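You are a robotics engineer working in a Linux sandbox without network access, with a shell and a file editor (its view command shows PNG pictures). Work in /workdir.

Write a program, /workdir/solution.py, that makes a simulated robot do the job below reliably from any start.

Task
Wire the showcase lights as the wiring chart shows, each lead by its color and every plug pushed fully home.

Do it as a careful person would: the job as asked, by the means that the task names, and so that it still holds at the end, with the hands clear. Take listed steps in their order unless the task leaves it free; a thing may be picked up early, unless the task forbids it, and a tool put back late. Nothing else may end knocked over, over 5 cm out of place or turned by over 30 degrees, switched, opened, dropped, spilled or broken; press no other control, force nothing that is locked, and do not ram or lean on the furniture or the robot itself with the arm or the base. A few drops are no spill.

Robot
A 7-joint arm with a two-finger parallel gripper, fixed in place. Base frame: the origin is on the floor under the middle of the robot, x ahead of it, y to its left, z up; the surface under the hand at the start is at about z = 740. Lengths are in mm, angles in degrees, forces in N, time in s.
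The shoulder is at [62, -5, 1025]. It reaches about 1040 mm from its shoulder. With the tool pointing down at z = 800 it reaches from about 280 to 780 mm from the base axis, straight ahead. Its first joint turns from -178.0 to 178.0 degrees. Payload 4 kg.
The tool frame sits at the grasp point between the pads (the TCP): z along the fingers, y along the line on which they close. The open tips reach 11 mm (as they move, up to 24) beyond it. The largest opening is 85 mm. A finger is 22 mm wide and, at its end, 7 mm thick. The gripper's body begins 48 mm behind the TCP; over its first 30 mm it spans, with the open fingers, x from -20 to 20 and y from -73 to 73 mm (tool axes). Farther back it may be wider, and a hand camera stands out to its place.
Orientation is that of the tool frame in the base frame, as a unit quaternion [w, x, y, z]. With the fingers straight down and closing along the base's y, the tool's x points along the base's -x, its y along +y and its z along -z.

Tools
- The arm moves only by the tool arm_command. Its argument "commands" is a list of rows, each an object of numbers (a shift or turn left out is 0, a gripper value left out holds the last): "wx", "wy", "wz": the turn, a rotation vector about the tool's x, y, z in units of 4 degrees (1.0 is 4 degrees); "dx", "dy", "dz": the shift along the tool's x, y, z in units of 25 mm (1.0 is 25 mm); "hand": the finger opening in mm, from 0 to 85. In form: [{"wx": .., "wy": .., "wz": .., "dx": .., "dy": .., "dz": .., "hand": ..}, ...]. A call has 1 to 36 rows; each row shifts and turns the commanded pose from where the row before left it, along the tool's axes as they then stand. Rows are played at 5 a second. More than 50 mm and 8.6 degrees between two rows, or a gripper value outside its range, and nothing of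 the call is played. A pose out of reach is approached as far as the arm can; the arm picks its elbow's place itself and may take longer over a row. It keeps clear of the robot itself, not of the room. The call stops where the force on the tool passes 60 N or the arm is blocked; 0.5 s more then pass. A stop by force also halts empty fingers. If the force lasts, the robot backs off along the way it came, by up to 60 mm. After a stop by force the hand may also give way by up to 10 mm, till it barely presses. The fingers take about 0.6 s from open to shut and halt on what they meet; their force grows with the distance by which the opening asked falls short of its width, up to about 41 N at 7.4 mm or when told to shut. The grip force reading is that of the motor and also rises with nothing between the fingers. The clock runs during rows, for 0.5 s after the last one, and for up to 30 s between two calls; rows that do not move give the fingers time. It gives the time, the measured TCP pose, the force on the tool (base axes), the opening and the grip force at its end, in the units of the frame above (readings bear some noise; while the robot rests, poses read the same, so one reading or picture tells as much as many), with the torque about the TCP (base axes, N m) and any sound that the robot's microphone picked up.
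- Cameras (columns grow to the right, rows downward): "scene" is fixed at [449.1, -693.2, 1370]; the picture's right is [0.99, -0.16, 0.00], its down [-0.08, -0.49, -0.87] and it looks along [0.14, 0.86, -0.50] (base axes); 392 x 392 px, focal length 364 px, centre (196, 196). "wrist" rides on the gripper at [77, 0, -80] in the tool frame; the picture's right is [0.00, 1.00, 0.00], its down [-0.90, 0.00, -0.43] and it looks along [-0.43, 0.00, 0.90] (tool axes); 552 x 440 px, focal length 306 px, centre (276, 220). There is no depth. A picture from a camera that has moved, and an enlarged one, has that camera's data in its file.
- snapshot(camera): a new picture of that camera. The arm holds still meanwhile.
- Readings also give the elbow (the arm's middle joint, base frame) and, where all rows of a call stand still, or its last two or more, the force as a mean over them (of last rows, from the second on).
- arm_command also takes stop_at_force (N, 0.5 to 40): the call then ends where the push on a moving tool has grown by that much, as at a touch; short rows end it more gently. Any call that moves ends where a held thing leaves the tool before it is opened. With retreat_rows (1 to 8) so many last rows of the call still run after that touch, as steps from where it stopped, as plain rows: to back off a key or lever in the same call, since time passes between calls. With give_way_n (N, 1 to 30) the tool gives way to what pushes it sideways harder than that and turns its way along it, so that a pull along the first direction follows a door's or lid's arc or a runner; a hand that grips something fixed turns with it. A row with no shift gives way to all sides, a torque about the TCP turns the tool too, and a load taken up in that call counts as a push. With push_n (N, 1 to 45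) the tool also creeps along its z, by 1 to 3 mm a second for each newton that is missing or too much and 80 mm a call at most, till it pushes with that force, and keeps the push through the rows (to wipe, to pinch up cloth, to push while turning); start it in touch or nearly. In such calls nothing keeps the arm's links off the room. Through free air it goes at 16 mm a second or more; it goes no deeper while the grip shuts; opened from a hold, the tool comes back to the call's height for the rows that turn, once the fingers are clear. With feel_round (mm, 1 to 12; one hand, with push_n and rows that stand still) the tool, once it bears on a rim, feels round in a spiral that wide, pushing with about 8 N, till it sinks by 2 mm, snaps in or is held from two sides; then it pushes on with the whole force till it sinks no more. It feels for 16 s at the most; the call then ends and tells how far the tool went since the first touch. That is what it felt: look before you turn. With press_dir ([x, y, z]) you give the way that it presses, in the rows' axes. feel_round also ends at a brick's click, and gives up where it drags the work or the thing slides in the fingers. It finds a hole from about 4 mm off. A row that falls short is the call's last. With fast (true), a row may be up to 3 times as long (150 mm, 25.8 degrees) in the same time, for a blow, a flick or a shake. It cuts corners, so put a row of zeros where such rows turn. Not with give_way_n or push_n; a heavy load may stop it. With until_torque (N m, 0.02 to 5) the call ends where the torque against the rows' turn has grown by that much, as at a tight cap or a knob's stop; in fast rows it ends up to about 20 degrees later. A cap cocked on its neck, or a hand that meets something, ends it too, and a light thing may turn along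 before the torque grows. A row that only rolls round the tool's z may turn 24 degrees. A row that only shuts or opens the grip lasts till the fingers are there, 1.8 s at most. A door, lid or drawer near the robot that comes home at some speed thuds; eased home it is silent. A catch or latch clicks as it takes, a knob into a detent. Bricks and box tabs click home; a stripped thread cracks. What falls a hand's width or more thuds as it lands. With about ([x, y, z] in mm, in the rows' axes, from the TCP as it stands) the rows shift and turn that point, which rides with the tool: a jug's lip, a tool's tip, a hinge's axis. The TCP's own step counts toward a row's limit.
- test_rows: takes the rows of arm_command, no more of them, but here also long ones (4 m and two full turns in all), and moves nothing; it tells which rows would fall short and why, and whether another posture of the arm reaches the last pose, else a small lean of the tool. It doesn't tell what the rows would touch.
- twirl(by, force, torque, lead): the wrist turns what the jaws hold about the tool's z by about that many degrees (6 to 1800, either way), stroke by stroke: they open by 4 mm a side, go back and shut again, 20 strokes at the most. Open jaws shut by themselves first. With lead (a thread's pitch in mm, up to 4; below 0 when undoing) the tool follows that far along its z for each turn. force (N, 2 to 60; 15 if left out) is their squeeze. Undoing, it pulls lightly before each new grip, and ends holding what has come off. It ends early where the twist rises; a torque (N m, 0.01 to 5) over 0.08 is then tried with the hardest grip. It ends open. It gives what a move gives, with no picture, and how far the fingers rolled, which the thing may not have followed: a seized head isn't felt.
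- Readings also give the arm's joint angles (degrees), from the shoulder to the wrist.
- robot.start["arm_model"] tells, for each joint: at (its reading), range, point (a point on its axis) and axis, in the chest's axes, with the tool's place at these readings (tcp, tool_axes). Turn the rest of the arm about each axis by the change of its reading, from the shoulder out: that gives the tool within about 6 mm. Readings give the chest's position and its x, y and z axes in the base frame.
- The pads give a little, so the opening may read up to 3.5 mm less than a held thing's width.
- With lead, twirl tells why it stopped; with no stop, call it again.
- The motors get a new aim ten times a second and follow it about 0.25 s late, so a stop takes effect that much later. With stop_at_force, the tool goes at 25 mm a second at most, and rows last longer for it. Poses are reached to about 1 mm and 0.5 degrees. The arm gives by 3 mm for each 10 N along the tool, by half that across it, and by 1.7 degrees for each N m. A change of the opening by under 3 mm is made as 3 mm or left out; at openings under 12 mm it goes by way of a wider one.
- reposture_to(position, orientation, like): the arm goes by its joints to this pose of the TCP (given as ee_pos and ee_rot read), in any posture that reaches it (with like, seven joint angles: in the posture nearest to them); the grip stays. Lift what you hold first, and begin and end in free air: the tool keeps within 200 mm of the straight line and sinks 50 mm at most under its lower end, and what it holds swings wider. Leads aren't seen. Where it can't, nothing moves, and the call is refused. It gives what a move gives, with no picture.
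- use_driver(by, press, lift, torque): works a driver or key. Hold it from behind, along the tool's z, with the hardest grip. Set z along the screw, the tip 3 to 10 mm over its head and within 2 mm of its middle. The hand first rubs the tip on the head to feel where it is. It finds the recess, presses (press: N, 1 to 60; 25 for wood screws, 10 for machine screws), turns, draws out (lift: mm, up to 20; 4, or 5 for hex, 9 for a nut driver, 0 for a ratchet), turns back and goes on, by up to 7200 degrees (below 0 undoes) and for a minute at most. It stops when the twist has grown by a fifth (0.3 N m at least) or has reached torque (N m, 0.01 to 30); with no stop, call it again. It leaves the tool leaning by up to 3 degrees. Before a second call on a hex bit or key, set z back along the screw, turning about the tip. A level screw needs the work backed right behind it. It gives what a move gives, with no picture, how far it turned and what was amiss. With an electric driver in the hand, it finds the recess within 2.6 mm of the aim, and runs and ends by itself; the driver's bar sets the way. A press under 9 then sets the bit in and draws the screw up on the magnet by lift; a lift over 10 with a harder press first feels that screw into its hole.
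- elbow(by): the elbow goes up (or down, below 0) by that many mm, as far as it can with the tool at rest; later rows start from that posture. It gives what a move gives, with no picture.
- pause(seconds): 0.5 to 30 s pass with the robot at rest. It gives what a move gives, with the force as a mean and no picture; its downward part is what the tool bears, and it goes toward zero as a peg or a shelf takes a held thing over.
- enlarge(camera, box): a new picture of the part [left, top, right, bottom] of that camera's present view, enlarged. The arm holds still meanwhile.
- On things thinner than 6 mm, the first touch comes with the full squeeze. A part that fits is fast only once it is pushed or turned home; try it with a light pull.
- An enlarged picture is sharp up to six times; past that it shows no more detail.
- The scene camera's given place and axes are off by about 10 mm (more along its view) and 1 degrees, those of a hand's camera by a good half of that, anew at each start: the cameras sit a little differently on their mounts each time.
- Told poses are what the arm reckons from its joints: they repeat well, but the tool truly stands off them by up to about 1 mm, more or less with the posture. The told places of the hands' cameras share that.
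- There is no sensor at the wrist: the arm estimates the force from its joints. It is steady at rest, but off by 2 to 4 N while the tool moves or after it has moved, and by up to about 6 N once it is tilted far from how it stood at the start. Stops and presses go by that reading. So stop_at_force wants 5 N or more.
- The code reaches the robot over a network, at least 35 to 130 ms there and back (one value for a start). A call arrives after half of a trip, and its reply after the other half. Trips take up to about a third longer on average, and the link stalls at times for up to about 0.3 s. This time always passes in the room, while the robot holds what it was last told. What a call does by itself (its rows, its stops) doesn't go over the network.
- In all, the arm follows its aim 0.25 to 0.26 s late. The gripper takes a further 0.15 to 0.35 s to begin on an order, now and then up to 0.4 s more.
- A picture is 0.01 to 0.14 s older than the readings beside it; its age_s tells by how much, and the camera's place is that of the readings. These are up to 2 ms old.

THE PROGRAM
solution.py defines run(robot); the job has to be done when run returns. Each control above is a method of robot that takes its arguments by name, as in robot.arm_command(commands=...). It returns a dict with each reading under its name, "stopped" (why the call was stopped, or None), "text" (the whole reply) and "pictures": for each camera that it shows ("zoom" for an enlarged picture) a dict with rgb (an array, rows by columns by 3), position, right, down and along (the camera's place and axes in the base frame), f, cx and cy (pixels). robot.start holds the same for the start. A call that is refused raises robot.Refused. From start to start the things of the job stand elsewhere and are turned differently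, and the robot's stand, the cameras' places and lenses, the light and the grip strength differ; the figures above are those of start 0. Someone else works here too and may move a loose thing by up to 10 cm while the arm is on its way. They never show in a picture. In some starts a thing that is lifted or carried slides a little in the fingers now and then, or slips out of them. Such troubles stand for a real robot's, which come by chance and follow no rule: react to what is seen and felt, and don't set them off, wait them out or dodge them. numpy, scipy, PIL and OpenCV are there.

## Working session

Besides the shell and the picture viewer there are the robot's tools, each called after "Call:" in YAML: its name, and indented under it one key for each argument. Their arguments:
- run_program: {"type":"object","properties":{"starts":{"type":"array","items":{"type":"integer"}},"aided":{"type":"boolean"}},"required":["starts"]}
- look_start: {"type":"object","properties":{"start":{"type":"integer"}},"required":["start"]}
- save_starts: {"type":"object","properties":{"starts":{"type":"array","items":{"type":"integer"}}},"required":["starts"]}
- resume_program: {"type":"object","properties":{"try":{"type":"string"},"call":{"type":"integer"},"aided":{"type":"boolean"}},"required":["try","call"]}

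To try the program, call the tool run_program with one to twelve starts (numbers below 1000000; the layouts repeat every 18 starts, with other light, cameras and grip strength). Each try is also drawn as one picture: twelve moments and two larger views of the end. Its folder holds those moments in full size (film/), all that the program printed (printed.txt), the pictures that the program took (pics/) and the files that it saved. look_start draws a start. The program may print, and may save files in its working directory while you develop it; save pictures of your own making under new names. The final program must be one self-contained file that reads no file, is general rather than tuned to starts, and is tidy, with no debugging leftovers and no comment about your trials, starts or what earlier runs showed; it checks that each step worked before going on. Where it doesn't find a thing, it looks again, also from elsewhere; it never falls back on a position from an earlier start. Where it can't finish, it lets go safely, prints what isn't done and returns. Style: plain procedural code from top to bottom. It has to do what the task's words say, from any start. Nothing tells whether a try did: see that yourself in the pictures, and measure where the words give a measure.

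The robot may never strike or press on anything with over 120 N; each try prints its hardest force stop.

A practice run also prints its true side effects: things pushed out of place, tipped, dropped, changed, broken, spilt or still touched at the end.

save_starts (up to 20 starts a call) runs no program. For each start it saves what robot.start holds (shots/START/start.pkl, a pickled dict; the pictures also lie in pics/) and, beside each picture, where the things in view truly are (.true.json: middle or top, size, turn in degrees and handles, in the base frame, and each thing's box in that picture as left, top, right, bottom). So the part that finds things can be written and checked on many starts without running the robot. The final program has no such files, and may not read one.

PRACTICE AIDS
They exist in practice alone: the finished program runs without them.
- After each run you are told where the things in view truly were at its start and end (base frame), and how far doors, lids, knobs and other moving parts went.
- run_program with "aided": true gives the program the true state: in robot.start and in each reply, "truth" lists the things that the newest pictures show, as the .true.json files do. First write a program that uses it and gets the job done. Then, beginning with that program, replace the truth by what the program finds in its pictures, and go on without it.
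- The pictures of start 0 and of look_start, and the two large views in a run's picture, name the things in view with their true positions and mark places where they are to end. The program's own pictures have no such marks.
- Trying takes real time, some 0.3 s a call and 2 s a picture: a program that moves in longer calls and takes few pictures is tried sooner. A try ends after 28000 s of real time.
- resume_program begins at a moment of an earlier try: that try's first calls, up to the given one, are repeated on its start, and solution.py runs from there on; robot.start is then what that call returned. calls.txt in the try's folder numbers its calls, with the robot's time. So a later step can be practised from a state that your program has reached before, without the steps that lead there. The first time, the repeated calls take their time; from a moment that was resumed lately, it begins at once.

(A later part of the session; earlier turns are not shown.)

```bash
cd /workdir; sed -n 1,520p solution.py
```

```text
"""Wire the showcase lights.

The row of devices is found in the scene picture and its sockets are measured with the wrist
camera. Then, lead by lead, each plug is found by its color, gripped, carried to its socket and
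pushed in until it snaps. A last look at every socket decides what has to be done again.
"""
from types import SimpleNamespace

import cv2
import numpy as np
from scipy.optimize import least_squares
from scipy.spatial.transform import Rotation

# The devices stand in one row. Row frame: origin at the power supply's socket,
# u to the right along the row, v into the sockets, w up.
# Socket: (u, radius of its hole, grey level of the face round it)
SOCKETS = {
    "power supply OUT": (0, 3.3, 15), "dimmer IN": (110, 3.3, 98),
    "dimmer SENSOR": (160, 2.2, 98), "dimmer OUT": (210, 3.3, 98),
    "splitter IN": (314, 3.3, 36), "splitter A": (358, 3.3, 36),
    "splitter B": (402, 3.3, 36), "splitter C": (446, 3.3, 36),
    "shelf light IN": (555, 3.3, 88), "puck light IN": (660, 3.3, 100),
}
# Device: (left end, right end, depth, grey level of its top, of its face)
DEVICES = [(-78, 30, 60, 45, 15), (86, 234, 86, 180, 98), (292, 469, 50, 80, 36),
           (536, 574, 240, 190, 88), (641, 679, 80, 190, 100)]
DOOR_SENSOR_US, DOOR_SENSOR_VS = (-128, -40), (-108, -72)
# Heights in the row frame; LYING_W is that of the axis of a plug on the bench.
BENCH_W, BOARD_W, DEVICE_TOP_W = -32.3, -10.5, 15.0
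LYING_W = BENCH_W + 6.5
BENCH_Z = 740.0

# The wiring chart: each lead's sockets, from left to right.
WIRING = {
    "red": ["power supply OUT", "dimmer IN"],
    "blue": ["dimmer OUT", "splitter IN"],
    "black": ["dimmer SENSOR"],
    "yellow": ["splitter A", "shelf light IN"],
    "green": ["splitter C", "puck light IN"],
}

# Plug frame: origin in the middle of its body, x towards the pin, z up.
BODY_HALF = 14.0
PIN = {"black": 14.0, "red": 9.5, "blue": 9.5, "yellow": 9.5, "green": 9.5}
PICK_OPENING = 26
# How far a seated plug may be seen to stand out: of its socket, and of where it was seen after it snapped in.
MOST_STANDING_OUT, MOST_DRAWN_OUT = 3.0, 1.5

UP = np.array([0.0, 0.0, 1.0])
# The wrist camera in the tool frame; the wrist's distance from the TCP and, at most, from the shoulder.
CAMERA_AT = np.array([77.0, 0.0, -81.7])
CAMERA_AXES = np.array([[0, -0.9027, -0.4303], [1, 0, 0], [0, -0.4303, 0.9027]])
WRIST_LENGTH, ARM_REACH = 310.0, 700.0


# ---------------------------------------------------------------- geometry

def turn(axis, degrees):
    return Rotation.from_euler(axis, degrees, degrees=True).as_matrix()


def tool_axes(heading, pitch=0.0, roll=0.0):
    """Fingers down, camera behind; pitch leans them ahead, roll to the left."""
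    return turn("z", heading) @ turn("x", roll) @ turn("y", -pitch) @ np.diag([-1.0, 1.0, -1.0])


def to_base(row, points):
    """From the row frame to the base frame; a row is its origin and the azimuth of its v axis."""
    return row[:3] + np.asarray(points, float) @ turn("z", row[3] - 90).T


def to_row(row, points):
    return (np.asarray(points, float) - row[:3]) @ turn("z", row[3] - 90)


def view_of(picture, mount=np.zeros(6)):
    """A picture with its camera's pose, corrected by the mount's shift and turn."""
    axes = np.column_stack([picture["right"], picture["down"], picture["along"]])
    return SimpleNamespace(
        rgb=picture["rgb"], f=picture["f"], centre=np.array([picture["cx"], picture["cy"]]),
        at=picture["position"] + axes @ mount[:3],
        axes=axes @ Rotation.from_rotvec(mount[3:], degrees=True).as_matrix())


def in_tool(picture):
    """The same wrist picture with its camera's pose given in the tool frame."""
    right, down, along = CAMERA_AXES.T
    return dict(picture, position=CAMERA_AT, right=right, down=down, along=along)


def project(view, points):
    local = (points - view.at) @ view.axes
    return view.centre + view.f * local[..., :2] / np.maximum(local[..., 2:], 1e-3)


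def rays(view, pixels):
    flat = (pixels - view.centre) / view.f
    ways = np.concatenate([flat, np.ones_like(flat[..., :1])], -1) @ view.axes.T
    return ways / np.linalg.norm(ways, axis=-1, keepdims=True)


def sample(image, pixels, outside=np.nan):
    grid = np.clip(pixels - 0.5, -9, 9999).astype(np.float32)
    return cv2.remap(image, grid[..., 0], grid[..., 1], cv2.INTER_LINEAR,
                     borderMode=cv2.BORDER_CONSTANT, borderValue=(outside,) * 3)


def grey(rgb):
    return rgb.astype(np.float32).mean(axis=2)


def lattice(*steps):
    return np.stack(np.meshgrid(*steps, indexing="ij"), -1).reshape(-1, len(steps))


def around(half, step):
    return np.arange(-half, half + step / 2, step)


# ---------------------------------------------------------------- moving

def pose(job):
    w, x, y, z = job.reading["ee_rot"]
    return np.array(job.reading["ee_pos"]), Rotation.from_quat([x, y, z, w]).as_matrix()


def rows_between(start, goal, step):
    """Rows of arm_command that lead straight from one (position, axes) to another."""
    (p0, axes), (p1, goal_axes) = start, goal
    twist = Rotation.from_matrix(axes.T @ goal_axes).as_rotvec(degrees=True)
    count = int(max(1, np.ceil(np.linalg.norm(p1 - p0) / step), np.ceil(np.linalg.norm(twist) / 7)))
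    rows = []
    for _ in range(count):
        values = np.r_[axes.T @ (p1 - p0) / count / 25, twist / count / 4]
        rows.append(dict(zip(("dx", "dy", "dz", "wx", "wy", "wz"), map(float, values))))
        axes = axes @ Rotation.from_rotvec(twist / count, degrees=True).as_matrix()
    return rows


def play(job, rows, **options):
    for first in range(0, len(rows), 36):
        job.reading = job.robot.arm_command(commands=rows[first:first + 36], **options)
        if job.reading["stopped"]:
            return False
    return True


def move(job, *waypoints, hand=None, step=30, **options):
    """Go through the (position, axes) waypoints and settle; True if the last one was reached."""
    path = [pose(job), *waypoints]
    rows = [r for a, b in zip(path, path[1:]) for r in rows_between(a, b, step)] + [{}, {}]
    if hand is not None:
        rows[0]["hand"] = float(hand)
    return play(job, rows, **options) and np.linalg.norm(pose(job)[0] - path[-1][0]) < 4


def photo(job):
    return job.robot.snapshot(camera="wrist")["pictures"]["wrist"]


# ---------------------------------------------------------------- the row of devices

def row_pattern():
    """Points on and before the devices (row frame) with their grey level and brownness."""
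    points, looks = [], []

    def add(us, vs, ws, level, brown=0.0):
        block = lattice(us, vs, ws)
        points.append(block)
        looks.append(np.tile([np.log(level), brown], (len(block), 1)))

    for left, right, depth, top, face in DEVICES:
        us = np.linspace(left + 5, right - 5, (right - left) // 16 + 1)
        add(us, np.linspace(6, depth - 6, depth // 40 + 2), [DEVICE_TOP_W], top)
        add(us, [0], [-4], face)
        add(np.r_[left - 10, us, right + 10], [-2], [-21], 70, 0.5)
        add([left - 9, right + 9], [5, 15], [BOARD_W], 100, 0.5)
        add(np.r_[left - 25, us, right + 25], [-28], [BENCH_W], 115, 0.17)
    return np.concatenate(points), np.concatenate(looks)


def row_scores(views, yaw, origins, blur):
    """How well the pattern of the row matches the views, for each origin at this yaw."""
    points, looks = row_pattern()
    places = origins[:, None] + points @ turn("z", yaw - 90).T
    total = np.zeros(len(origins))
    for view in views:
        seen = sample(view.features[blur], project(view, places))
        valid = np.isfinite(seen[..., 0])
        count = valid.sum(1) + 1e-6
        seen = np.nan_to_num(seen)
        for channel in (0, 1):
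            a, b = seen[..., channel], valid * looks[:, channel]
            sa, sb = a.sum(1), b.sum(1)
            spread = ((a * a).sum(1) - sa * sa / count + 0.003 * len(points)) \
                * ((b * b).sum(1) - sb * sb / count + 0.003 * len(points))
            total += ((a * b).sum(1) - sa * sb / count) / np.sqrt(spread) * np.sqrt(count / len(points))
    return total / (2 * len(views))


def add_row_features(view, hidden=None):
    """Give the view images of its grey level and brownness, at two blurs."""
    logs = np.log(view.rgb.astype(np.float32) + 8)
    image = np.dstack([logs.mean(axis=2), logs[..., 0] - logs[..., 2]])
    view.features = {blur: cv2.GaussianBlur(image, (0, 0), blur) for blur in (1, 2)}
    if hidden is not None:
        for features in view.features.values():
            features[hidden] = np.nan
    return view


def polish_row(views, row, half, step, half_yaw, step_yaw):
    """The best score and place of the row on a grid round this place."""
    middle = np.array([300.0, 0.0, 0.0])
    best = (-1.0, row)
    for yaw in row[3] + around(half_yaw, step_yaw):
        origin = to_base(row, middle) - turn("z", yaw - 90) @ middle
        origins = origin + lattice(around(half, step), around(half, step), [0])
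        scores = row_scores(views, yaw, origins, 1)
        best = max(best, (scores.max(), np.r_[origins[scores.argmax()], yaw]), key=lambda b: b[0])
    return best


def search_row(view):
    """The best place for the row anywhere round the robot, with its sockets towards it."""
    places = lattice(np.arange(-620, 100, 16.0), np.arange(400, 760, 12.0), [BENCH_Z - BENCH_W])
    found = []
    for yaw in np.arange(-180, 180, 3.0):
        origins = places @ turn("z", yaw - 90).T
        middles = project(view, origins + turn("z", yaw - 90) @ [300, 0, 0])
        origins = origins[((middles > 0) & (middles < view.rgb.shape[1::-1])).all(1)]
        if len(origins):
            scores = row_scores([view], yaw, origins, 2)
            found.append((scores.max(), np.r_[origins[scores.argmax()], yaw]))
    found.sort(key=lambda f: -f[0])
    polished = [polish_row([view], row, 16, 4, 3, 1) for _, row in found[:6]]
    return max(polished, key=lambda f: f[0], default=(0.0, None))


# ---------------------------------------------------------------- the hand camera's mount

def finger_outline(width):
    """Points on the open pads' outline, each with a partner 0.4 mm inside it (tool frame)."""
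    arc = np.radians(np.arange(10, 90, 10))
    edge = [(-11, z, -1, 0) for z in np.arange(-14, 4, 1.5)] + [(x, 9.3, 0, 1) for x in np.arange(-6, 7, 1.5)]
    edge += [(-6 - 5 * np.cos(a), 4.3 + 5 * np.sin(a), -np.cos(a), np.sin(a)) for a in arc]
    points = [(x, width / 2, z, nx, 0, nz) for x, z, nx, nz in edge]
    points += [(9.86, width / 2 + y, 7.47, 0.77, 0, 0.64) for y in np.arange(0.5, 6.6, 0.5)]
    points = np.array(points)
    points = np.concatenate([points, points * [1, -1, 1, 1, -1, 1]])
    return points[:, :3], points[:, 3:]


def fit_mount_shift(pictures, width, mount):
    """Shift of the camera that lays the pads' known outline on the fingers in the pictures."""
    brightest = np.max([grey(p["rgb"]) for p in pictures], axis=0)
    view = view_of(in_tool(pictures[0]), np.r_[0, 0, 0, mount[3:]])
    image = np.minimum(brightest, 0.85 * np.median(brightest[:200]))
    points, normals = finger_outline(width)
    shift = np.zeros(3)
    for half, step, gap, blur in ((15, 1.0, 1.6, 1.5), (2, 0.25, 0.8, 0.8), (0.4, 0.08, 0.6, 0.6)):
        shifts = shift + lattice(*[around(half, step)] * 3)
        moved = points - (shifts @ CAMERA_AXES.T)[:, None]
        smooth = cv2.GaussianBlur(image, (0, 0), blur)
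        contrast = sample(smooth, project(view, moved + gap * normals), 0) \
            - sample(smooth, project(view, moved - gap * normals), 0)
        shift = shifts[contrast.mean(1).argmax()]
    return shift


def behind_fingers(picture, mount, width, margin=1.0):
    """Mask of the pixels in which the gripper may hide the room."""
    view = view_of(in_tool(picture), mount)
    height, breadth = picture["rgb"].shape[:2]
    ways = rays(view, np.dstack(np.meshgrid(np.arange(breadth), np.arange(height))) + 0.5)
    ahead = np.minimum(ways[..., 0], -1e-6)
    near, far = (view.at + ways * ((x - view.at[0]) / ahead)[..., None] for x in (11, -11))
    beyond = near[..., 2] > finger_reach(width) - 4.2 + margin
    between = (np.maximum(abs(near[..., 1]), abs(far[..., 1])) < width / 2 - margin) & (far[..., 2] > -22)
    return ~(beyond | between)


def finger_reach(width):
    """How far the finger tips stand beyond the TCP."""
    return float(np.interp(width, [0, 13, 28, 40, 60, 85], [24.0, 24.0, 23.4, 22.2, 18.8, 11.0]))


# ---------------------------------------------------------------- sockets

def find_socket(view, row, name, near, window):
    """Pixel of the socket's middle within `window` mm of `near` (row frame), and its match."""
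    _, radius, level = SOCKETS[name]
    step = 0.2
    us = around(window + 6, step)
    face = near + np.dstack([*np.meshgrid(us, -us), np.zeros((len(us), len(us)))])[..., [0, 2, 1]]
    image = sample(grey(view.rgb), project(view, to_base(row, face)), 0)
    distance = np.hypot(*np.meshgrid(around(6, step), around(6, step)))
    ring = 27 + 61 * np.clip((distance - radius) / step + 0.5, 0, 1) \
        + (level - 88) * np.clip((distance - radius - 0.7) / step + 0.5, 0, 1)
    blur = max(0.15, 0.7 * np.linalg.norm(to_base(row, near) - view.at) / view.f)
    ring = cv2.GaussianBlur(ring.astype(np.float32), (0, 0), blur / step, borderType=cv2.BORDER_REPLICATE)
    match = cv2.matchTemplate(image, ring, cv2.TM_CCOEFF_NORMED)
    i, j = np.unravel_index(match.argmax(), match.shape)
    if not (0 < i < len(match) - 1 and 0 < j < len(match) - 1):
        return None, 0.0
    di, dj = ((a - c) / (2 * (a - 2 * b + c) - 1e-9) for a, b, c in (match[i - 1:i + 2, j], match[i, j - 1:j + 2]))
    middle = near + [(j + dj) * step - window, 0, window - (i + di) * step]
    return project(view, to_base(row, middle)), float(match[i, j])


def fit_sockets(job, pictures, window):
    """Fit the row, each socket and the camera's turn to the pictures; tells how often each socket was seen."""
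    names = list(SOCKETS)
    nominal = np.array([[SOCKETS[name][0], 0.0, 0.0] for name in names])
    hidden = behind_fingers(pictures[0], job.mount, 85, margin=3)
    sightings = []
    for k, picture in enumerate(pictures):
        view = view_of(picture, job.mount)
        for s, name in enumerate(names):
            x, y = project(view, to_base(job.row, job.sockets[name])).astype(int)
            if 25 < x < hidden.shape[1] - 25 and 25 < y < hidden.shape[0] - 25 and not hidden[y + 8, x]:
                pixel, match = find_socket(view, job.row, name, job.sockets[name], window)
                if match > 0.68:
                    sightings.append((k, s, *pixel))
    if len(sightings) < 10:
        return dict.fromkeys(names, 0)
    sightings = np.array(sightings)
    shot, socket = sightings[:, :2].astype(int).T

    def misfit(x):
        places = to_base(x[:4], nominal + x[7:37].reshape(-1, 3))
        slack = x[37:].reshape(-1, 3)
        pixels = np.zeros((len(sightings), 2))
        for k, picture in enumerate(pictures):
            view = view_of(picture, np.r_[job.mount[:3], x[4:7]])
            pixels[shot == k] = project(view, places[socket[shot == k]] - slack[k])
        return np.r_[(pixels - sightings[:, 2:]).ravel() / 0.25, x[4:7] / 0.7, x[7:37], x[37:] / 0.4]

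    first = np.r_[job.row, job.mount[3:], np.zeros(30 + 3 * len(pictures))]
    fit = least_squares(misfit, first, loss="soft_l1", max_nfev=40)
    fit = least_squares(misfit, fit.x, loss="cauchy", f_scale=2, max_nfev=40)
    job.row, job.mount = fit.x[:4], np.r_[job.mount[:3], fit.x[4:7]]
    job.sockets = dict(zip(names, nominal + fit.x[7:37].reshape(-1, 3)))
    good = abs(fit.fun[:2 * len(sightings)].reshape(-1, 2)).max(1) < 4
    return {name: int((good & (socket == s)).sum()) for s, name in enumerate(names)}


# ---------------------------------------------------------------- plugs in pictures

def ramp(values, zero, one):
    return np.clip((values - zero) / (one - zero), 0, 1)


def color_maps(rgb, bench):
    """For each lead color, how strongly each pixel shows it (1 on the lead, 0 on the bench)."""
    level = cv2.GaussianBlur(rgb.astype(np.float32), (0, 0), 0.6) / bench.astype(np.float32)
    r, g, b = np.moveaxis(level, 2, 0)
    top = level.max(axis=2)
    scale = np.maximum(top, 0.3)
    maps = {"red": ramp((r - g - np.maximum(g - b, 0)) / scale, 0.1, 0.45),
            "blue": ramp((b - np.maximum(r, g)) / scale, 0.18, 0.45),
            "yellow": ramp((np.minimum(r, g) - b) / scale, 0.28, 0.52),
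            "green": ramp(np.minimum(g - r, 2.2 * (g - b)) / scale, 0.1, 0.4)}
    colored = cv2.dilate(np.max(list(maps.values()), axis=0), np.ones((3, 3)))
    # Shadows keep the bench's warm hue; black plastic is cooler.
    cool = cv2.GaussianBlur((b - r) / (top + 0.05), (0, 0), 0.7) + 0.5 * np.maximum(0.55 - top, 0)
    maps["black"] = ramp(top, 0.85, 0.62) * ramp(cool, 0.05, 0.15) * ramp(colored, 0.6, 0)
    return maps


def look(job, box=None):
    """A wrist view, whole or enlarged, with its color maps; what the gripper hides is NaN."""
    picture = photo(job) if box is None else job.robot.enlarge(camera="wrist", box=box)["pictures"]["zoom"]
    return with_maps(job, picture, job.reading["width"])


def with_maps(job, picture, width):
    view = view_of(picture, job.mount)
    view.picture = picture
    hidden = behind_fingers(picture, job.mount, width)
    if picture["f"] < 400:
        spots = to_base(job.row, lattice(np.arange(-150, 800, 8), np.arange(-280, -30, 8), [BENCH_W]))
        shown = sample(np.where(hidden[..., None], np.nan, view.rgb).astype(np.float32), project(view, spots)[None])[0]
        shown = shown[np.isfinite(shown[:, 0])]
        if len(shown) > 150:
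            job.bench_rgb = np.median(shown, axis=0)
    view.maps = {color: np.where(hidden, np.nan, m).astype(np.float32)
                 for color, m in color_maps(view.rgb, job.bench_rgb).items()}
    return view


def plug_stencil(heading):
    """Weights on a 1 mm grid that answer to a plug's body and strain relief at this heading."""
    u, v = np.meshgrid(around(30, 1), around(30, 1))
    ahead = v * np.cos(np.radians(heading)) - u * np.sin(np.radians(heading))
    aside = abs(u * np.cos(np.radians(heading)) + v * np.sin(np.radians(heading)))
    parts = [(1.0, (abs(ahead) < 12.5) & (aside < 6) & (aside > 2.5)),
             (0.3, (abs(ahead + 20) < 4.5) & (aside < 2.8)),
             (-0.8, (abs(ahead) < 14) & (abs(aside - 11.5) < 2)),
             (-0.3, (abs(ahead + 22) < 3.5) & (abs(aside - 8) < 2)),
             (-0.4, (abs(ahead - 21.5) < 3) & (aside < 7))]
    return sum(weight * part / part.sum() for weight, part in parts).astype(np.float32) / 1.3


def loose_plugs(job, view, color):
    """Plugs of this color that lie on the bench in the view, best first."""
    us, vs = np.arange(-260.0, 900), np.arange(-335.0, 20)
    spots = to_base(job.row, np.dstack([*np.meshgrid(us, vs), np.full((len(vs), len(us)), LYING_W)]))
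    shown = sample(view.maps[color], project(view, spots))
    whole = cv2.erode(np.isfinite(shown).astype(np.uint8), np.ones((25, 25))) > 0
    shown = np.nan_to_num(shown)
    headings = np.arange(-180, 180, 10)
    # Where both its ends look alike, a plug more likely points towards the row.
    scores = np.array([cv2.filter2D(shown, -1, plug_stencil(h)) - 0.1 * float(abs(h) > 100) for h in headings])
    at_sensor = np.outer(abs(vs - np.clip(vs, *DOOR_SENSOR_VS)) < 12, abs(us - np.clip(us, *DOOR_SENSOR_US)) < 6)
    best = scores.max(axis=0) * whole * (vs < -6)[:, None] * ~at_sensor
    seated = project(view, to_base(job.row, lattice([SOCKETS[name][0] for name in job.plugged], [-4, -14, -24], [0])))
    plugs = []
    while best.max() > 0.55 and len(plugs) < 3:
        i, j = np.unravel_index(best.argmax(), best.shape)
        score, at = best[i, j], spots[i, j]
        best[max(i - 24, 0):i + 25, max(j - 24, 0):j + 25] = 0
        mm_per_pixel = np.linalg.norm(at - view.at) / view.f
        if not (np.linalg.norm(seated - project(view, at), axis=1) * mm_per_pixel < 12).any():
            axes = turn("z", job.row[3] + headings[scores[:, i, j].argmax()])
            plugs.append(SimpleNamespace(at=at, axes=axes, score=score))
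    return plugs


def body_outline(view, at, axes):
    """Points on the plug's body (its own frame) that form its outline, and their normals in the view."""
    ball = lattice(*[around(1, 0.5)] * 3)
    ball = ball[abs(ball).max(axis=1) == 1]
    corners = lattice([-12, 12], [-4.5, 4.5], [-4.5, 4.5])
    points = (corners[:, None] + 2 * ball / np.linalg.norm(ball, axis=1, keepdims=True)).reshape(-1, 3)
    pixels = project(view, at + points @ axes.T)
    hull = cv2.convexHull(pixels.astype(np.float32), returnPoints=False)[:, 0]
    hull = np.r_[hull, hull[0]]
    steps = np.diff(pixels[hull], axis=0)
    run_length = np.r_[0, np.cumsum(np.linalg.norm(steps, axis=1))]
    marks = np.linspace(0, run_length[-1], 120, endpoint=False) + 1e-6
    outline = np.column_stack([np.interp(marks, run_length, points[hull, k]) for k in range(3)])
    normals = steps[np.searchsorted(run_length, marks) - 1, ::-1] * [1, -1]
    return outline, normals / np.linalg.norm(normals, axis=1, keepdims=True)


def fit_plug(views, color, plug, leeway, reach=(4.0, 2.0, 1.0), front=BODY_HALF + 1):
    """Move a plug (by about `leeway`: mm, then degrees, in its own axes) onto its outline in the views."""
    def moved(x):
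        return plug.at + plug.axes @ x[:3], plug.axes @ Rotation.from_rotvec(x[3:], degrees=True).as_matrix()

    def misfit(x):
        at, axes = moved(x)
        gaps = [((project(view, at + points @ axes.T) - edges) * normals).sum(axis=1) / scale / 0.5
                for view, points, normals, edges, scale in matches]
        return np.concatenate(gaps + [x / leeway])

    x = np.zeros(6)
    for span in reach:
        matches, shown = [], 0
        for view in views:
            at, axes = moved(x)
            points, normals = body_outline(view, at, axes)
            points, normals = points[points[:, 0] < front], normals[points[:, 0] < front]
            scale = view.f / np.linalg.norm(at - view.at)
            offsets = around(span + 0.8, 0.1)
            lines = project(view, at + points @ axes.T)[:, None] + normals[:, None] * offsets[:, None] * scale
            profile = sample(view.maps[color], lines)
            drop = np.nan_to_num(profile[:, :-16] - profile[:, 16:], nan=-1)
            peak = drop.argmax(axis=1)
            near = (abs(np.arange(drop.shape[1]) - peak[:, None]) <= 10) \
                * np.maximum(drop - 0.6 * drop.max(axis=1)[:, None], 0)
            place = (near * offsets[8:-8]).sum(axis=1) / (near.sum(axis=1) + 1e-9)
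            ends = np.clip(peak[:, None] + [-2, 18], 0, len(offsets) - 1)
            clear = np.isfinite(np.take_along_axis(profile, ends, axis=1)).all(axis=1)
            good = (drop.max(axis=1) > 0.35) & clear
            edges = lines[:, len(offsets) // 2] + normals * place[:, None] * scale
            matches.append((view, points[good], normals[good], edges[good], scale))
            shown += np.isfinite(profile[:, len(offsets) // 2]).sum()
        x = least_squares(misfit, x, loss="soft_l1", f_scale=0.7).x
    at, axes = moved(x)
    fitting = int((abs(misfit(x)[:-6]) < 1.2).sum())
    return SimpleNamespace(at=at, axes=axes, shift=x, fitting=fitting, share=fitting / max(shown, 1))


def heading_of(job, axes):
    """Degrees by which the x axis points left of the way into the sockets."""
    return (np.degrees(np.arctan2(axes[1, 0], axes[0, 0])) - job.row[3] + 180) % 360 - 180


# ---------------------------------------------------------------- getting ready

def wrist_distance(job, position, axes):
    return np.linalg.norm(position - WRIST_LENGTH * axes[:, 2] - job.shoulder)


def in_reach(job, position, axes):
    return wrist_distance(job, position, axes) <= ARM_REACH


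def over_row(job, point, heading=0.0, pitch=0.0):
    """Tool pose at a point of the row frame, leaned no more than the arm's reach demands."""
    position = to_base(job.row, point)
    leans = sorted(lattice(np.arange(0, 31, 5), around(35, 5)), key=np.linalg.norm)
    choices = [tool_axes(job.row[3] + heading, pitch + more, roll) for more, roll in leans]
    return position, next((axes for axes in choices if in_reach(job, position, axes)), choices[0])


def reposture(job, position, axes, like):
    x, y, z, w = map(float, Rotation.from_matrix(axes).as_quat())
    try:
        job.reading = job.robot.reposture_to(position=position.tolist(), orientation=[w, x, y, z],
                                             like=[float(angle) for angle in like])
    except job.robot.Refused:
        return False
    return True


def take_posture(job):
    """Bring the arm before the row with its wrist flipped: only so can the hand turn far both ways."""
```

```bash
cd /workdir; sed -n 520,860p solution.py
```

```text
    """Bring the arm before the row with its wrist flipped: only so can the hand turn far both ways."""
    if job.reading["joint angles"][5] < 0:
        return
    position, axes = over_row(job, [230, -170, 270])
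    move(job, (position, pose(job)[1]), hand=85)
    offset = position - job.shoulder
    azimuth = np.degrees(np.arctan2(offset[1], offset[0]))
    hand_turn = (job.row[3] - azimuth + 180) % 360 - 180
    reposture(job, position, axes, [azimuth, 20, 0, 90, 0, 75, hand_turn - 180])
    # The wrist can flip only where it is nearly straight.
    for lean in (35, 40):
        straight = job.shoulder + turn("z", azimuth) @ [490, 0, -75], tool_axes(azimuth, lean)
        move(job, straight)
        joints = job.reading["joint angles"]
        if reposture(job, *straight, [azimuth + 10, joints[1], 10, joints[3], 130, -5, 50]):
            break
    move(job, (position, axes))


def survey(job):
    """Measure the camera's mount and the sockets from pictures along the row; True if they were seen."""
    pictures = []
    for point, heading, pitch in (([330, -190, 200], 0, 15), ([560, -130, 130], 0, 20), ([600, -95, 90], -15, 25),
                                  ([400, -95, 90], 12, 25), ([300, -95, 90], -15, 20), ([150, -95, 90], 12, 20),
                                  ([30, -85, 90], 0, 15), ([90, -150, 160], 0, 10)):
        move(job, over_row(job, point, heading, pitch), hand=85)
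        pictures.append(photo(job))
    width = job.reading["width"]
    job.mount[:3] = fit_mount_shift(pictures, width, job.mount)
    hidden = behind_fingers(pictures[0], job.mount, width, margin=3)
    views = [add_row_features(view_of(picture, job.mount), hidden) for picture in pictures]
    _, job.row = polish_row(views, job.row, 66, 6, 4, 1)
    _, job.row = polish_row(views, job.row, 6, 2, 1, 0.33)
    for window in (9, 4, 3):
        counts = fit_sockets(job, pictures, window)
        job.mount[:3] = fit_mount_shift(pictures, width, job.mount)
    with_maps(job, pictures[0], width)
    job.wrist_view = view_of(in_tool(pictures[0]), job.mount)
    return sum(counts.values()) >= 15 and sum(count > 0 for count in counts.values()) >= 8


def find_sockets(job):
    """Find the row in the scene picture, else by looking round with the hand, and survey it."""
    view = add_row_features(view_of(job.robot.start["pictures"]["scene"]))
    for azimuth in (0, -35, 0, 35, 70, 35, 0):
        job.mount = np.zeros(6)
        job.sockets = {name: np.array([socket[0], 0.0, 0.0]) for name, socket in SOCKETS.items()}
        score, job.row = search_row(view)
        if score > 0.5:
            take_posture(job)
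            if survey(job):
                return True
        move(job, (job.shoulder + turn("z", azimuth) @ [450, 0, 60], tool_axes(azimuth, 35)), hand=85)
        picture = photo(job)
        view = add_row_features(view_of(picture), behind_fingers(picture, np.zeros(6), 85, margin=12))
    return False


# ---------------------------------------------------------------- room round a plug

def level_axes(job, heading):
    return turn("z", job.row[3] + heading)


def clutter(view, colors, at, axes, xs, ys, z=0.0):
    """Area (mm2) that these colors cover of a patch given in 1 mm steps along the axes."""
    pixels = project(view, at + lattice(xs, ys, [z]) @ axes.T)[None]
    return int(np.any([sample(view.maps[color], pixels) > 0.5 for color in colors], axis=0).sum())


def others(color):
    return [other for other in WIRING if other != color]


def covered(view, color, plug):
    """Whether another lead lies across the plug."""
    return clutter(view, others(color), plug.at, plug.axes, around(12, 1), around(6, 1), 7.5) > 12


def crowded(view, color, plug):
    """Whether a cord lies where the finger tips would come down."""
    beside = np.r_[-21:-7, 8:22]
    return clutter(view, others(color), plug.at, plug.axes, around(15, 1), beside, -4.5) \
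        + clutter(view, [color], plug.at, plug.axes, around(13, 1), beside[abs(beside) > 11], -4.5) > 20


def hand_fits(job, at, axes, half_width=27):
    """Whether the fingers can come down here clear of the boards, the door sensor and the seated plugs."""
    fixed = [lattice(np.arange(left - 18, right + 22, 4), np.arange(-2, 60, 4), [0]) for left, right, *_ in DEVICES]
    fixed += [lattice(np.arange(*DOOR_SENSOR_US, 4), np.arange(*DOOR_SENSOR_VS, 4), [0])]
    fixed += [lattice(SOCKETS[name][0] + around(6, 6), np.arange(-46, 0, 4), [0]) for name in job.plugged]
    offsets = (to_base(job.row, np.concatenate(fixed)) - at) @ axes
    return not (abs(offsets[:, :2]) < [14.5, half_width]).all(axis=1).any()


def seated_course(job, color):
    """Points on the curve that the lead takes on once it is plugged in."""
    us = [SOCKETS[name][0] for name in WIRING[color]]
    if len(us) == 1:
        knots = np.array([[us[0], -38], [us[0], -125], [60, -185], [-20, -185]])
    else:
        bend = 0.0011 * (us[1] - us[0]) ** 2 - 232
        knots = np.array([[us[0], -38], [us[0], bend], [us[1], bend], [us[1], -38]])
    t = np.linspace(0, 1, 60)[:, None]
    curve = np.hstack([(1 - t) ** 3, 3 * t * (1 - t) ** 2, 3 * t ** 2 * (1 - t), t ** 3]) @ knots
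    curve = np.r_[curve, lattice(us, np.arange(-36, 0, 6))]
    return to_base(job.row, np.c_[curve, np.full(len(curve), LYING_W)])


def gap_to(course, at, axes):
    """Distance of a plug from a lead's course."""
    return np.linalg.norm(course - (at + np.outer([-12, 0, 12], axes[:, 0]))[:, None], axis=2).min()


def resting_cost(job, view, color, at, axes):
    """How ill a place suits a loose plug: clutter, the next lead's course, the reach and the bench's edge."""
    u, v, _ = to_row(job.row, at)
    distance = np.linalg.norm((at - job.shoulder)[:2])
    askew = abs(heading_of(job, axes))
    cost = clutter(view, others(color), at, axes, around(30, 1), around(27, 1)) + 0.3 * askew + 3 * max(askew - 80, 0) \
        + 2 * max(distance - 720, 0) + 5 * max(350 - distance, 0) + 3 * max(-210 - v, 0)
    if color != job.next_lead:
        cost += 25 * max(36 - gap_to(job.course, at, axes), 0) \
            + sum(70 for left, right in job.swept if left < u < right) \
            + 2 * clutter(view, [job.next_lead], at, axes, np.arange(-60, 25), around(12, 1))
    return cost if v > -255 and hand_fits(job, at, axes) else np.inf


# ---------------------------------------------------------------- taking a plug

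def overview(job, u, v=-150, w=230):
    move(job, over_row(job, [u, v, w]), hand=85)
    return look(job)


def search(job, color, count):
    """Look for the lead's loose plugs, from further places until all of them are seen."""
    usual = job.last_seen.get(color, np.mean([SOCKETS[name][0] for name in WIRING[color]]))
    best = []
    for u, v, w in ((np.clip(usual, 80, 540), -120, 210), (150, -150, 230), (350, -150, 230), (550, -150, 230),
                    (620, -90, 150), (400, -80, 150), (200, -80, 150), (0, -90, 150)):
        plugs = loose_plugs(job, overview(job, u, v, w), color)[:count]
        best = max(best, plugs, key=lambda found: sum(plug.score for plug in found))
        if sum(plug.score > 0.7 for plug in best) == count:
            break
    return best


def grip_pose(job, aim, heading, pitch, roll, clearance):
    """Tool pose that sets the pads on both sides of a point, with their tips just above the bench."""
    axes = tool_axes(job.row[3] + heading, pitch, roll)
    corners = lattice([-11, 11], [-PICK_OPENING / 2 - 7, PICK_OPENING / 2 + 7], [finger_reach(13)])
    height = job.row[2] + BENCH_W + clearance - (corners @ axes.T)[:, 2].min()
    return aim - axes[:, 2] * (height - aim[2]) / -axes[2, 2], axes


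def usual_hold(pitch):
    """A plug's pose in the tool frame when it is gripped at this pitch."""
    return SimpleNamespace(at=np.array([-1.5, 0.0, 20.0 + pitch / 5]), axes=tool_axes(0, pitch).T)


def seat_axes(job, name, held):
    """Tool axes that point the held plug into the socket, rolled as the arm's reach demands."""
    home = to_base(job.row, job.sockets[name] - [0, BODY_HALF, 0])
    choices = [level_axes(job, 0) @ turn("x", roll) @ held.axes.T for roll in sorted(around(36, 3), key=abs)]
    return min(choices, key=lambda axes: max(wrist_distance(job, home - axes @ held.at, axes), ARM_REACH))


def hand_turns_to(job, at, heading):
    """Whether the wrist's range lets the hand take this heading there."""
    x, y, _ = (at - job.shoulder) @ level_axes(job, 0)
    return abs(heading) < 135 and -150 < heading - np.degrees(np.arctan2(y, x)) < 120


def seat_in_reach(job, name, pitch, most_roll):
    """Whether a plug that is gripped at this pitch can be pushed home in the socket."""
    held = usual_hold(pitch)
    axes = seat_axes(job, name, held)
    position = to_base(job.row, job.sockets[name] - [0, BODY_HALF, 0]) - axes @ held.at
    return in_reach(job, position, axes) and abs(axes[2, 1]) < np.sin(np.radians(most_roll))


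def choose_lean(job, at, heading, name):
    """The least pitch and roll of the hand with which it reaches a plug and, if named, its socket."""
    leans = sorted(lattice(np.arange(0, 25, 4), around(12, 3)), key=lambda lean: np.hypot(lean[0], 2.5 * lean[1]))
    for most_roll in (22, 37):
        for pitch, roll in leans:
            if in_reach(job, *grip_pose(job, at, heading, pitch, roll, 2)) \
                    and (name is None or seat_in_reach(job, name, pitch, most_roll)):
                return pitch, roll
    return None


def find_again(job, view, color, plug):
    """The plug as this view shows it; None if it is no longer there."""
    near = [seen for seen in loose_plugs(job, view, color) if np.linalg.norm(seen.at - plug.at) < 20]
    return fit_plug([view], color, near[0], [5, 5, 0.01, 0.01, 0.01, 10]) if near else None


def hand_view(job, held):
    """An enlarged view of the plug between the fingers, in the tool frame."""
    x, y = project(job.wrist_view, held.at - [8, 0, 0])
    view = look(job, [int(x) - 75, int(y) - 60, int(x) + 75, int(y) + 60])
    return SimpleNamespace(**vars(view_of(in_tool(view.picture), job.mount)), maps=view.maps)


def holding(job):
    return 11.5 < job.reading["width"] < 14.6


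def let_go(job, opening=PICK_OPENING, back=0):
    """Set the fingers to this opening and draw the hand off along them, `back` mm away from the row."""
    play(job, [{"hand": float(opening)}, {}, {}])
    position, axes = pose(job)
    clear = position - 25 * axes[:, 2] - back * level_axes(job, 0)[:, 0]
    move(job, (clear, axes), (clear + 35 * UP, axes), step=15)


def take(job, color, plug, flip, lean, clearance):
    """Grip the plug's body; its pose in the tool frame, or None if the grip is no good."""
    heading = heading_of(job, plug.axes @ flip)
    position, axes = grip_pose(job, plug.at - 1.5 * plug.axes[:, 0], heading, *lean, clearance)
    if not move(job, (position + 55 * UP, axes), (position + 22 * UP, axes), hand=PICK_OPENING):
        return None
    if move(job, (position, axes), step=8, stop_at_force=8):
        position, axes = pose(job)
        play(job, [{"hand": 0.0}, {}, {}])
    if holding(job):
        held = SimpleNamespace(at=(plug.at - position) @ axes * [1, 0, 1], axes=tool_axes(0, lean[0]).T @ flip)
        view = hand_view(job, held)
        held = fit_plug([view], color, held, [4, 0.01, 0.01, 0.01, 0.01, 0.01])
        if held.fitting >= 8 and abs(held.shift[0]) < 5 and not covered(view, color, held):
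            held.taken_at = position, axes
            return held
    let_go(job)
    return None


def lay_down(job, position, axes):
    """Carry the held plug to this tool pose on the bench and let it go."""
    here, here_axes = pose(job)
    before_row = to_row(job.row, here)[1] > -55 and here[2] > position[2] + 12
    lifted = here - 25 * level_axes(job, 0)[:, 0] * before_row
    lifted[2] = max(here[2], position[2] + 45)
    for waypoint in ((lifted, here_axes), (position + 45 * UP, axes), (position + 2 * UP, axes)):
        if holding(job):
            move(job, waypoint, step=15, stop_at_force=10)
    let_go(job)


def pick_up(job, color, plug, name=None):
    """Take the plug, fit for the named socket. If it lies badly for that, lay it better and return None."""
    backwards = not hand_turns_to(job, plug.at, heading_of(job, plug.axes))
    flip = turn("z", 180 * backwards)
    heading = heading_of(job, plug.axes @ flip)
    lean = choose_lean(job, plug.at, heading, None if backwards else name)
    held = None
    if lean is not None:
        move(job, grip_pose(job, plug.at, heading, *lean, 62), hand=PICK_OPENING)
        view = look(job)
        plug = find_again(job, view, color, plug)
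        if plug is None:
            return None
        if not hand_fits(job, plug.at, plug.axes):
            if slide(job, view, color, plug):
                return None
        elif not covered(view, color, plug):
            held = take(job, color, plug, flip, lean, 5.0 if crowded(view, color, plug) else 2.2)
    if held is None:
        drag(job, color, plug)
    elif backwards:
        position, axes = held.taken_at
        position = position - level_axes(job, 0)[:, 0] * max(to_row(job.row, position)[1] + 60, 0)
        lay_down(job, position, turn("z", -80 * np.sign(heading_of(job, plug.axes))) @ axes)
        return None
    return held


# ---------------------------------------------------------------- freeing a plug

def slide(job, view, color, plug):
    """Slide a plug out of a narrow place under the shut finger tips; False if that is no option."""
    level = level_axes(job, 0)
    goals = [goal for goal in plug.at + lattice(np.arange(-60, 1, 10), around(40, 10), [0]) @ level.T
             if hand_fits(job, goal, plug.axes, 37)
             and all(hand_fits(job, at, level, 12) for at in np.linspace(plug.at, goal, 8))]
    lean = choose_lean(job, plug.at, 0, None)
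    if not goals or lean is None or covered(view, color, plug) or times_tried(job, plug.at) > 1:
        return False
    goal = min(goals, key=lambda at: resting_cost(job, view, color, at, plug.axes) + 2 * np.linalg.norm(at - plug.at))
    job.tried.append(plug.at)
    position, axes = grip_pose(job, plug.at + 6.5 * UP, 0, *lean, 8)
    if move(job, (position + 55 * UP, axes), (position + 18 * UP, axes), hand=0):
        move(job, (position, axes), step=4, stop_at_force=6)
        play(job, rows_between((plug.at, axes), (goal, axes), 4), push_n=8)
    let_go(job, 0)
    return True


def times_tried(job, at):
    return sum(np.linalg.norm(earlier - at) < 12 for earlier in job.tried)


def cord_behind(job, view, color, plug):
    """Points on the plug's cord, 8 mm apart, each with the heading that leads along it to the plug."""
    at, heading = plug.at - 24 * plug.axes[:, 0], heading_of(job, plug.axes)
    at[2] = job.row[2] + BENCH_W + 3
    # Where another cord hides this one, the trail follows that.
    cords = np.max([view.maps[color]] + [0.4 * view.maps[other] for other in others(color)], axis=0)
    steps = lattice(around(33, 3), around(5, 1))
    trail = []
    for _ in range(18):
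        lines = np.array([at + lattice(-np.arange(2, 25, 2), [aside], [0]) @ level_axes(job, heading + bend).T
                          for bend, aside in steps])
        shown = np.nan_to_num(sample(cords, project(view, lines))).mean(axis=1) * (1 - abs(steps) @ [0.004, 0.02])
        if shown.max() < 0.2:
            break
        bend, aside = np.average(steps, axis=0, weights=np.maximum(shown - 0.85 * shown.max(), 0))
        heading += bend
        at = at + level_axes(job, heading) @ [-8, aside, 0]
        trail.append((at, heading))
    return trail


def plan_drag(job, view, color, plug):
    """Where to take the plug's cord and where to pull it, so that the plug ends up lying free."""
    grips, plans = [], []
    for at, heading in cord_behind(job, view, color, plug):
        axes = level_axes(job, heading)
        if hand_fits(job, at, axes) and clutter(view, [color], at, axes, around(10, 1), around(4, 1)) > 30:
            beside = clutter(view, others(color), at, axes, around(14, 1), around(17, 1)) \
                + clutter(view, [color], at, axes, around(12, 1), np.r_[-16:-6, 7:17])
            grips.append((3 * beside + 100 * times_tried(job, at) + 0.4 * np.linalg.norm(plug.at - at), at, heading))
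    for grip_cost, at, heading in sorted(grips, key=lambda grip: grip[0])[:4]:
        x, y, _ = (plug.at - at) @ level_axes(job, heading)
        length, lag = np.hypot(x, y), np.arctan2(y, x)
        for swing, pull in lattice(around(90, 15), [35, 55, 75, 95, 115]):
            goal = at - pull * level_axes(job, heading + swing)[:, 0]
            # The plug trails after the gripped point like a cart.
            left_over = 2 * np.arctan(np.tan((lag - np.radians(swing)) / 2) * np.exp(-pull / length))
            axes = level_axes(job, heading + swing + np.degrees(left_over))
```

```bash
cd /workdir; sed -n 860,1120p solution.py
```

```text
            axes = level_axes(job, heading + swing + np.degrees(left_over))
            landing = goal + length * axes[:, 0] + (plug.at - at) * UP
            pulls_plug = abs(np.degrees(lag) - swing) < 85 and np.linalg.norm(landing - plug.at) > 28
            on_bench = to_row(job.row, goal)[1] > -295 and np.linalg.norm((goal - job.shoulder)[:2]) > 300
            if pulls_plug and on_bench and hand_fits(job, goal, axes):
                way = level_axes(job, heading + swing)
                across = clutter(view, others(color), goal, way, np.arange(-15, pull), around(8, 1))
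                cost = grip_cost + resting_cost(job, view, color, landing, axes) \
                    + 2 * across + 0.3 * pull + 0.4 * abs(swing)
                plans.append((cost, at, heading, goal, swing + np.degrees(left_over - lag)))
    return min((plan for plan in plans if np.isfinite(plan[0])), key=lambda plan: plan[0], default=None)


def drag(job, color, plug):
    """Pull a plug that cannot be gripped where it lies to a free spot by its cord."""
    u, v, _ = to_row(job.row, plug.at - 50 * plug.axes[:, 0])
    for aside in (0, -70, 70):
        view = overview(job, u + aside, min(v - 15, -60), 160)
        seen = find_again(job, view, color, plug)
        plan = seen and plan_drag(job, view, color, seen)
        if plan:
            break
    else:
        return
    _, at, heading, goal, swing = plan
    job.tried.append(at)
    heading = (heading + swing / 2 + 100) % 180 - 100 - swing / 2
    leans = sorted(lattice(around(20, 5), around(10, 5)), key=lambda lean: np.hypot(lean[0], 2.5 * lean[1]))
    lean = next((lean for lean in leans if in_reach(job, *grip_pose(job, at, heading, *lean, 0))), leans[0])
    position, axes = grip_pose(job, at, heading, *lean, 0.5)
    if move(job, (position + 60 * UP, axes), (position + 25 * UP, axes), hand=18):
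        move(job, (position, axes), step=8, stop_at_force=8)
        if abs(pose(job)[0][2] - position[2]) < 2:
            play(job, [{"hand": 0.0}, {}, {}])
            if 1 < job.reading["width"] < 8:
                pulled = grip_pose(job, goal, heading + swing, *lean, 6.5)
                move(job, (position + 6 * UP, axes), pulled, step=12, stop_at_force=10)
    let_go(job, 18)


def free_spot(job, view, color, plug, fellows):
    """The best place nearby to park a plug: its middle and its axes."""
    spots = []
    for u, v in lattice(around(108, 12), np.arange(-60, 100, 12)):
        at = plug.at + to_base(job.row, [u, v, 0]) - job.row[:3]
        # It turns a little towards the way it goes, as its cord would have it.
        axes = level_axes(job, np.clip(heading_of(job, plug.axes) - 0.25 * u, -45, 45))
        if np.hypot(u, v) > 20 and np.isfinite(sample(view.maps[color], project(view, at)[None, None])).all():
            near = sum(max(48 - np.linalg.norm(fellow.at - at), 0) for fellow in fellows if fellow is not plug)
            spots.append((resting_cost(job, view, color, at, axes) + 15 * near + np.hypot(u, v) + max(-v, 0), at, axes))
    return min(spots, key=lambda spot: spot[0], default=(np.inf, None, None))


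def clear_way(job, tried):
    """Move one loose plug that the next lead would bury or carry along; False if there is none."""
    goals = [SOCKETS[name][0] for name in WIRING[job.next_lead]]
    view = overview(job, np.clip(np.mean(goals), 150, 540))
    places = [to_row(job.row, plug.at)[0] for plug in loose_plugs(job, view, job.next_lead)[:len(goals)]]
    job.swept = [(u - 25, goals[0]) for u in sorted(places)[:1]] + [(goals[-1], u + 25) for u in sorted(places)[-1:]]
    for color in [color for color in others(job.next_lead) if free_sockets(job, color)]:
        plugs = loose_plugs(job, view, color)[:len(free_sockets(job, color))]
        for plug in sorted(plugs, key=lambda plug: -to_row(job.row, plug.at)[0]):
            riding = clutter(view, [job.next_lead], plug.at, plug.axes, np.arange(-48, 0), around(9, 1), -3) > 28
            in_way = riding or gap_to(job.course, plug.at, plug.axes) < 22
            if in_way and not any(np.linalg.norm(plug.at - earlier) < 10 for earlier in tried):
                tried.append(plug.at)
                cost, at, axes = free_spot(job, view, color, plug, plugs)
                held = pick_up(job, color, plug) if np.isfinite(cost) else None
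                if held is not None:
                    position, tool = held.taken_at
                    swing = turn("z", heading_of(job, axes) - heading_of(job, tool @ held.axes))
                    lay_down(job, at + swing @ (position - plug.at), swing @ tool)
                return True
    return False


# ---------------------------------------------------------------- plugging in

def push(job, **options):
    """Push the held plug straight into the row; True if it was heard to snap home."""
    inward = level_axes(job, 0)[:, 0] @ pose(job)[1]
    play(job, [{}] * 12, push_n=24, press_dir=inward.tolist(), **options)
    snapped = "snap" in job.reading["text"]
    play(job, [{}] * 6, push_n=1, press_dir=inward.tolist())
    return snapped


def touch_pose(job, held, color, name):
    """Tool pose at which the held plug's tip is at the socket's mouth."""
    axes = seat_axes(job, name, held)
    tip = held.at + held.axes[:, 0] * (BODY_HALF + PIN[color])
    return to_base(job.row, job.sockets[name]) - axes @ tip, axes


def carry(job, held, color, name):
    """Bring the held plug before its socket; False if it slipped out or its cord caught."""
    touch, axes = touch_pose(job, held, color, name)
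    inward = level_axes(job, 0)[:, 0]
    position, taken_axes = held.taken_at
    return move(job, (position + 48 * UP, taken_axes), (touch - 45 * inward + 25 * UP, axes),
                (touch - 12 * inward + 12 * UP, axes), (touch - 10 * inward, axes), step=20, stop_at_force=10)


def tipped(held, degrees):
    """The hold if the cord has tipped the plug nose down by this much."""
    axes = held.axes @ turn("y", degrees)
    return SimpleNamespace(at=held.at + BODY_HALF * (held.axes - axes)[:, 0], axes=axes)


def plug_in(job, held, color, name):
    """Push the carried plug home, if it still sits right in the fingers; True if it snapped in."""
    inward = level_axes(job, 0)[:, 0]
    view = hand_view(job, held)
    seen = fit_plug([view], color, held, [4, 0.01, 0.01, 0.01, 0.01, 0.01])
    if not holding(job) or abs(seen.shift[0]) > 2.5 or seen.fitting < 0.4 * held.fitting:
        return False
    for tip, feel in ((0, False), (0, True), (6, True), (-6, True), (12, True)):
        touch, axes = touch_pose(job, tipped(held, tip), color, name)
        move(job, (touch - 8 * inward, axes), (touch - 2 * inward, axes), step=8)
        if (feel and push(job, feel_round=4)) or (holding(job) and push(job)):
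            return True
        position, tilted_axes = pose(job)
        move(job, (position - inward * ((position - touch) @ inward + 8), tilted_axes), step=5)
        if not holding(job):
            break
    return False


def resting_pose(job, held, name):
    """Tool pose that lays the held plug down before its socket, away from where it was taken."""
    axes = level_axes(job, 0) @ held.axes.T
    for v in (-55, -100):
        position = to_base(job.row, [SOCKETS[name][0], v, LYING_W]) - axes @ held.at
        if np.linalg.norm(position - held.taken_at[0]) > 25 and in_reach(job, position, axes):
            return position, axes
    return held.taken_at


def seated_plug(job, name):
    """The socket's plug as it is seen from above, or None if there is none."""
    color, view = job.plugged[name], overview(job, SOCKETS[name][0], -35, 75)
    home = SimpleNamespace(at=to_base(job.row, job.sockets[name] - [0, BODY_HALF, 0]), axes=level_axes(job, 0))
    plug = fit_plug([view], color, home, [5, 1, 0.01, 8, 0.01, 2], (6.0, 3.0, 1.5, 1.0), front=10)
    top = clutter(view, [color], home.at, home.axes, np.arange(-13, 0), around(4, 1), 6.5)
    return plug if top > 50 else None


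def free_sockets(job, color):
    return [name for name in WIRING[color] if name not in job.plugged]


def wire_one(job, color, other_end):
    """One try at seating the lead's next plug; True if it was seated."""
    free = free_sockets(job, color)
    plugs = sorted(search(job, color, len(free)), key=lambda plug: to_row(job.row, plug.at)[0])
    if not plugs:
        return False
    places, goals = [to_row(job.row, plug.at)[0] for plug in plugs], [SOCKETS[name][0] for name in free]
    job.last_seen[color] = np.mean(places)
    # The left plug goes to the left socket. The one that need not pass the other goes first.
    left_first = abs(goals[0] - places[0]) + 500 * (goals[0] > places[-1] - 30) \
        <= abs(goals[-1] - places[-1]) + 500 * (goals[-1] < places[0] + 30)
    plug, name = (plugs[0], free[0]) if left_first != other_end else (plugs[-1], free[-1])
    held = pick_up(job, color, plug, name)
    if held is None:
        return False
    if not carry(job, held, color, name):
        snagged = holding(job)
        lay_down(job, *held.taken_at)
        if snagged:
            drag(job, color, plug)
        return False
    if not plug_in(job, held, color, name):
        lay_down(job, *resting_pose(job, held, name))
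        return False
    job.plugged[name] = color
    let_go(job, back=4)
    seated = seated_plug(job, name)
    job.depths[name] = 0.0 if seated is None else seated.shift[0]
    return True


def wire_lead(job, color):
    """Clear other leads' plugs out of this lead's way, then seat its plugs."""
    job.next_lead, job.course, job.swept = color, seated_course(job, color), []
    tried = []
    while any(free_sockets(job, other) for other in others(color)) and len(tried) < 4:
        if not clear_way(job, tried):
            break
    failures = 0
    while failures < 6 and free_sockets(job, color):
        failures = 0 if wire_one(job, color, other_end=failures == 4) else failures + 1


# ---------------------------------------------------------------- checking

def push_again(job, name, plug):
    """Grip a plug that stands out of its socket and push it home; if it doesn't snap, take it out again."""
    pitch = next((pitch for pitch in range(0, 24, 4) if seat_in_reach(job, name, pitch, 22)), 24)
    held = usual_hold(pitch)
    axes = seat_axes(job, name, held)
    position = plug.at - axes @ (held.at - [3, 0, 0])
    if move(job, (position - 50 * axes[:, 2], axes), (position - 25 * axes[:, 2], axes), hand=PICK_OPENING) \
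            and move(job, (position, axes), step=8, stop_at_force=8):
        play(job, [{"hand": 0.0}, {}, {}])
        if holding(job) and not push(job):
            move(job, (position - 30 * level_axes(job, 0)[:, 0], axes), step=4)
            del job.plugged[name]
            lay_down(job, *grip_pose(job, to_base(job.row, [SOCKETS[name][0], -75, LYING_W]), 0, pitch, 0, 3))
            return
    let_go(job, back=4)


def check_seats(job):
    """Look at each plugged socket and strike off the empty ones; returns the plugs that stand out."""
    plugs = {name: seated_plug(job, name) for name in SOCKETS if name in job.plugged}
    job.plugged = {name: color for name, color in job.plugged.items() if plugs[name] is not None}
    return {name: plugs[name] for name in job.plugged
            if plugs[name].shift[0] < max(job.depths[name] - MOST_DRAWN_OUT, -MOST_STANDING_OUT)}


def wire_all(job):
    """Wire lead after lead, in further rounds for what is left; returns the sockets that are still amiss."""
    standing_out = {}
    for _ in range(5):
        for name, plug in standing_out.items():
            push_again(job, name, plug)
        for color in WIRING:
            if free_sockets(job, color):
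                wire_lead(job, color)
        standing_out = check_seats(job)
        amiss = list(standing_out) + [name for color in WIRING for name in free_sockets(job, color)]
        if not amiss:
            break
    overview(job, 330)
    return amiss


def run(robot):
    start = robot.start
    joints = start["arm_model"]["point"]
    # plugged: socket -> color; depths: socket -> how deep its plug was seen to sit after it snapped in;
    # last_seen: color -> u of its plugs; tried: where a plug was slid or a cord pulled
    job = SimpleNamespace(robot=robot, reading=start, plugged={}, depths={}, last_seen={}, tried=[],
                          shoulder=np.array(start["chest position"]) + [joints[0][0], joints[0][1], joints[1][2]])
    if not find_sockets(job):
        print("Not done: the sockets were not found, so no lead is plugged in.")
        return
    try:
        amiss = wire_all(job)
    except robot.Refused as refusal:
        let_go(job)
        print("The robot refused a call:", refusal)
        amiss = [name for color in WIRING for name in free_sockets(job, color)]
    print("Not done: no plug is fully home in " + ", ".join(amiss) if amiss else "All leads are plugged in.")
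```

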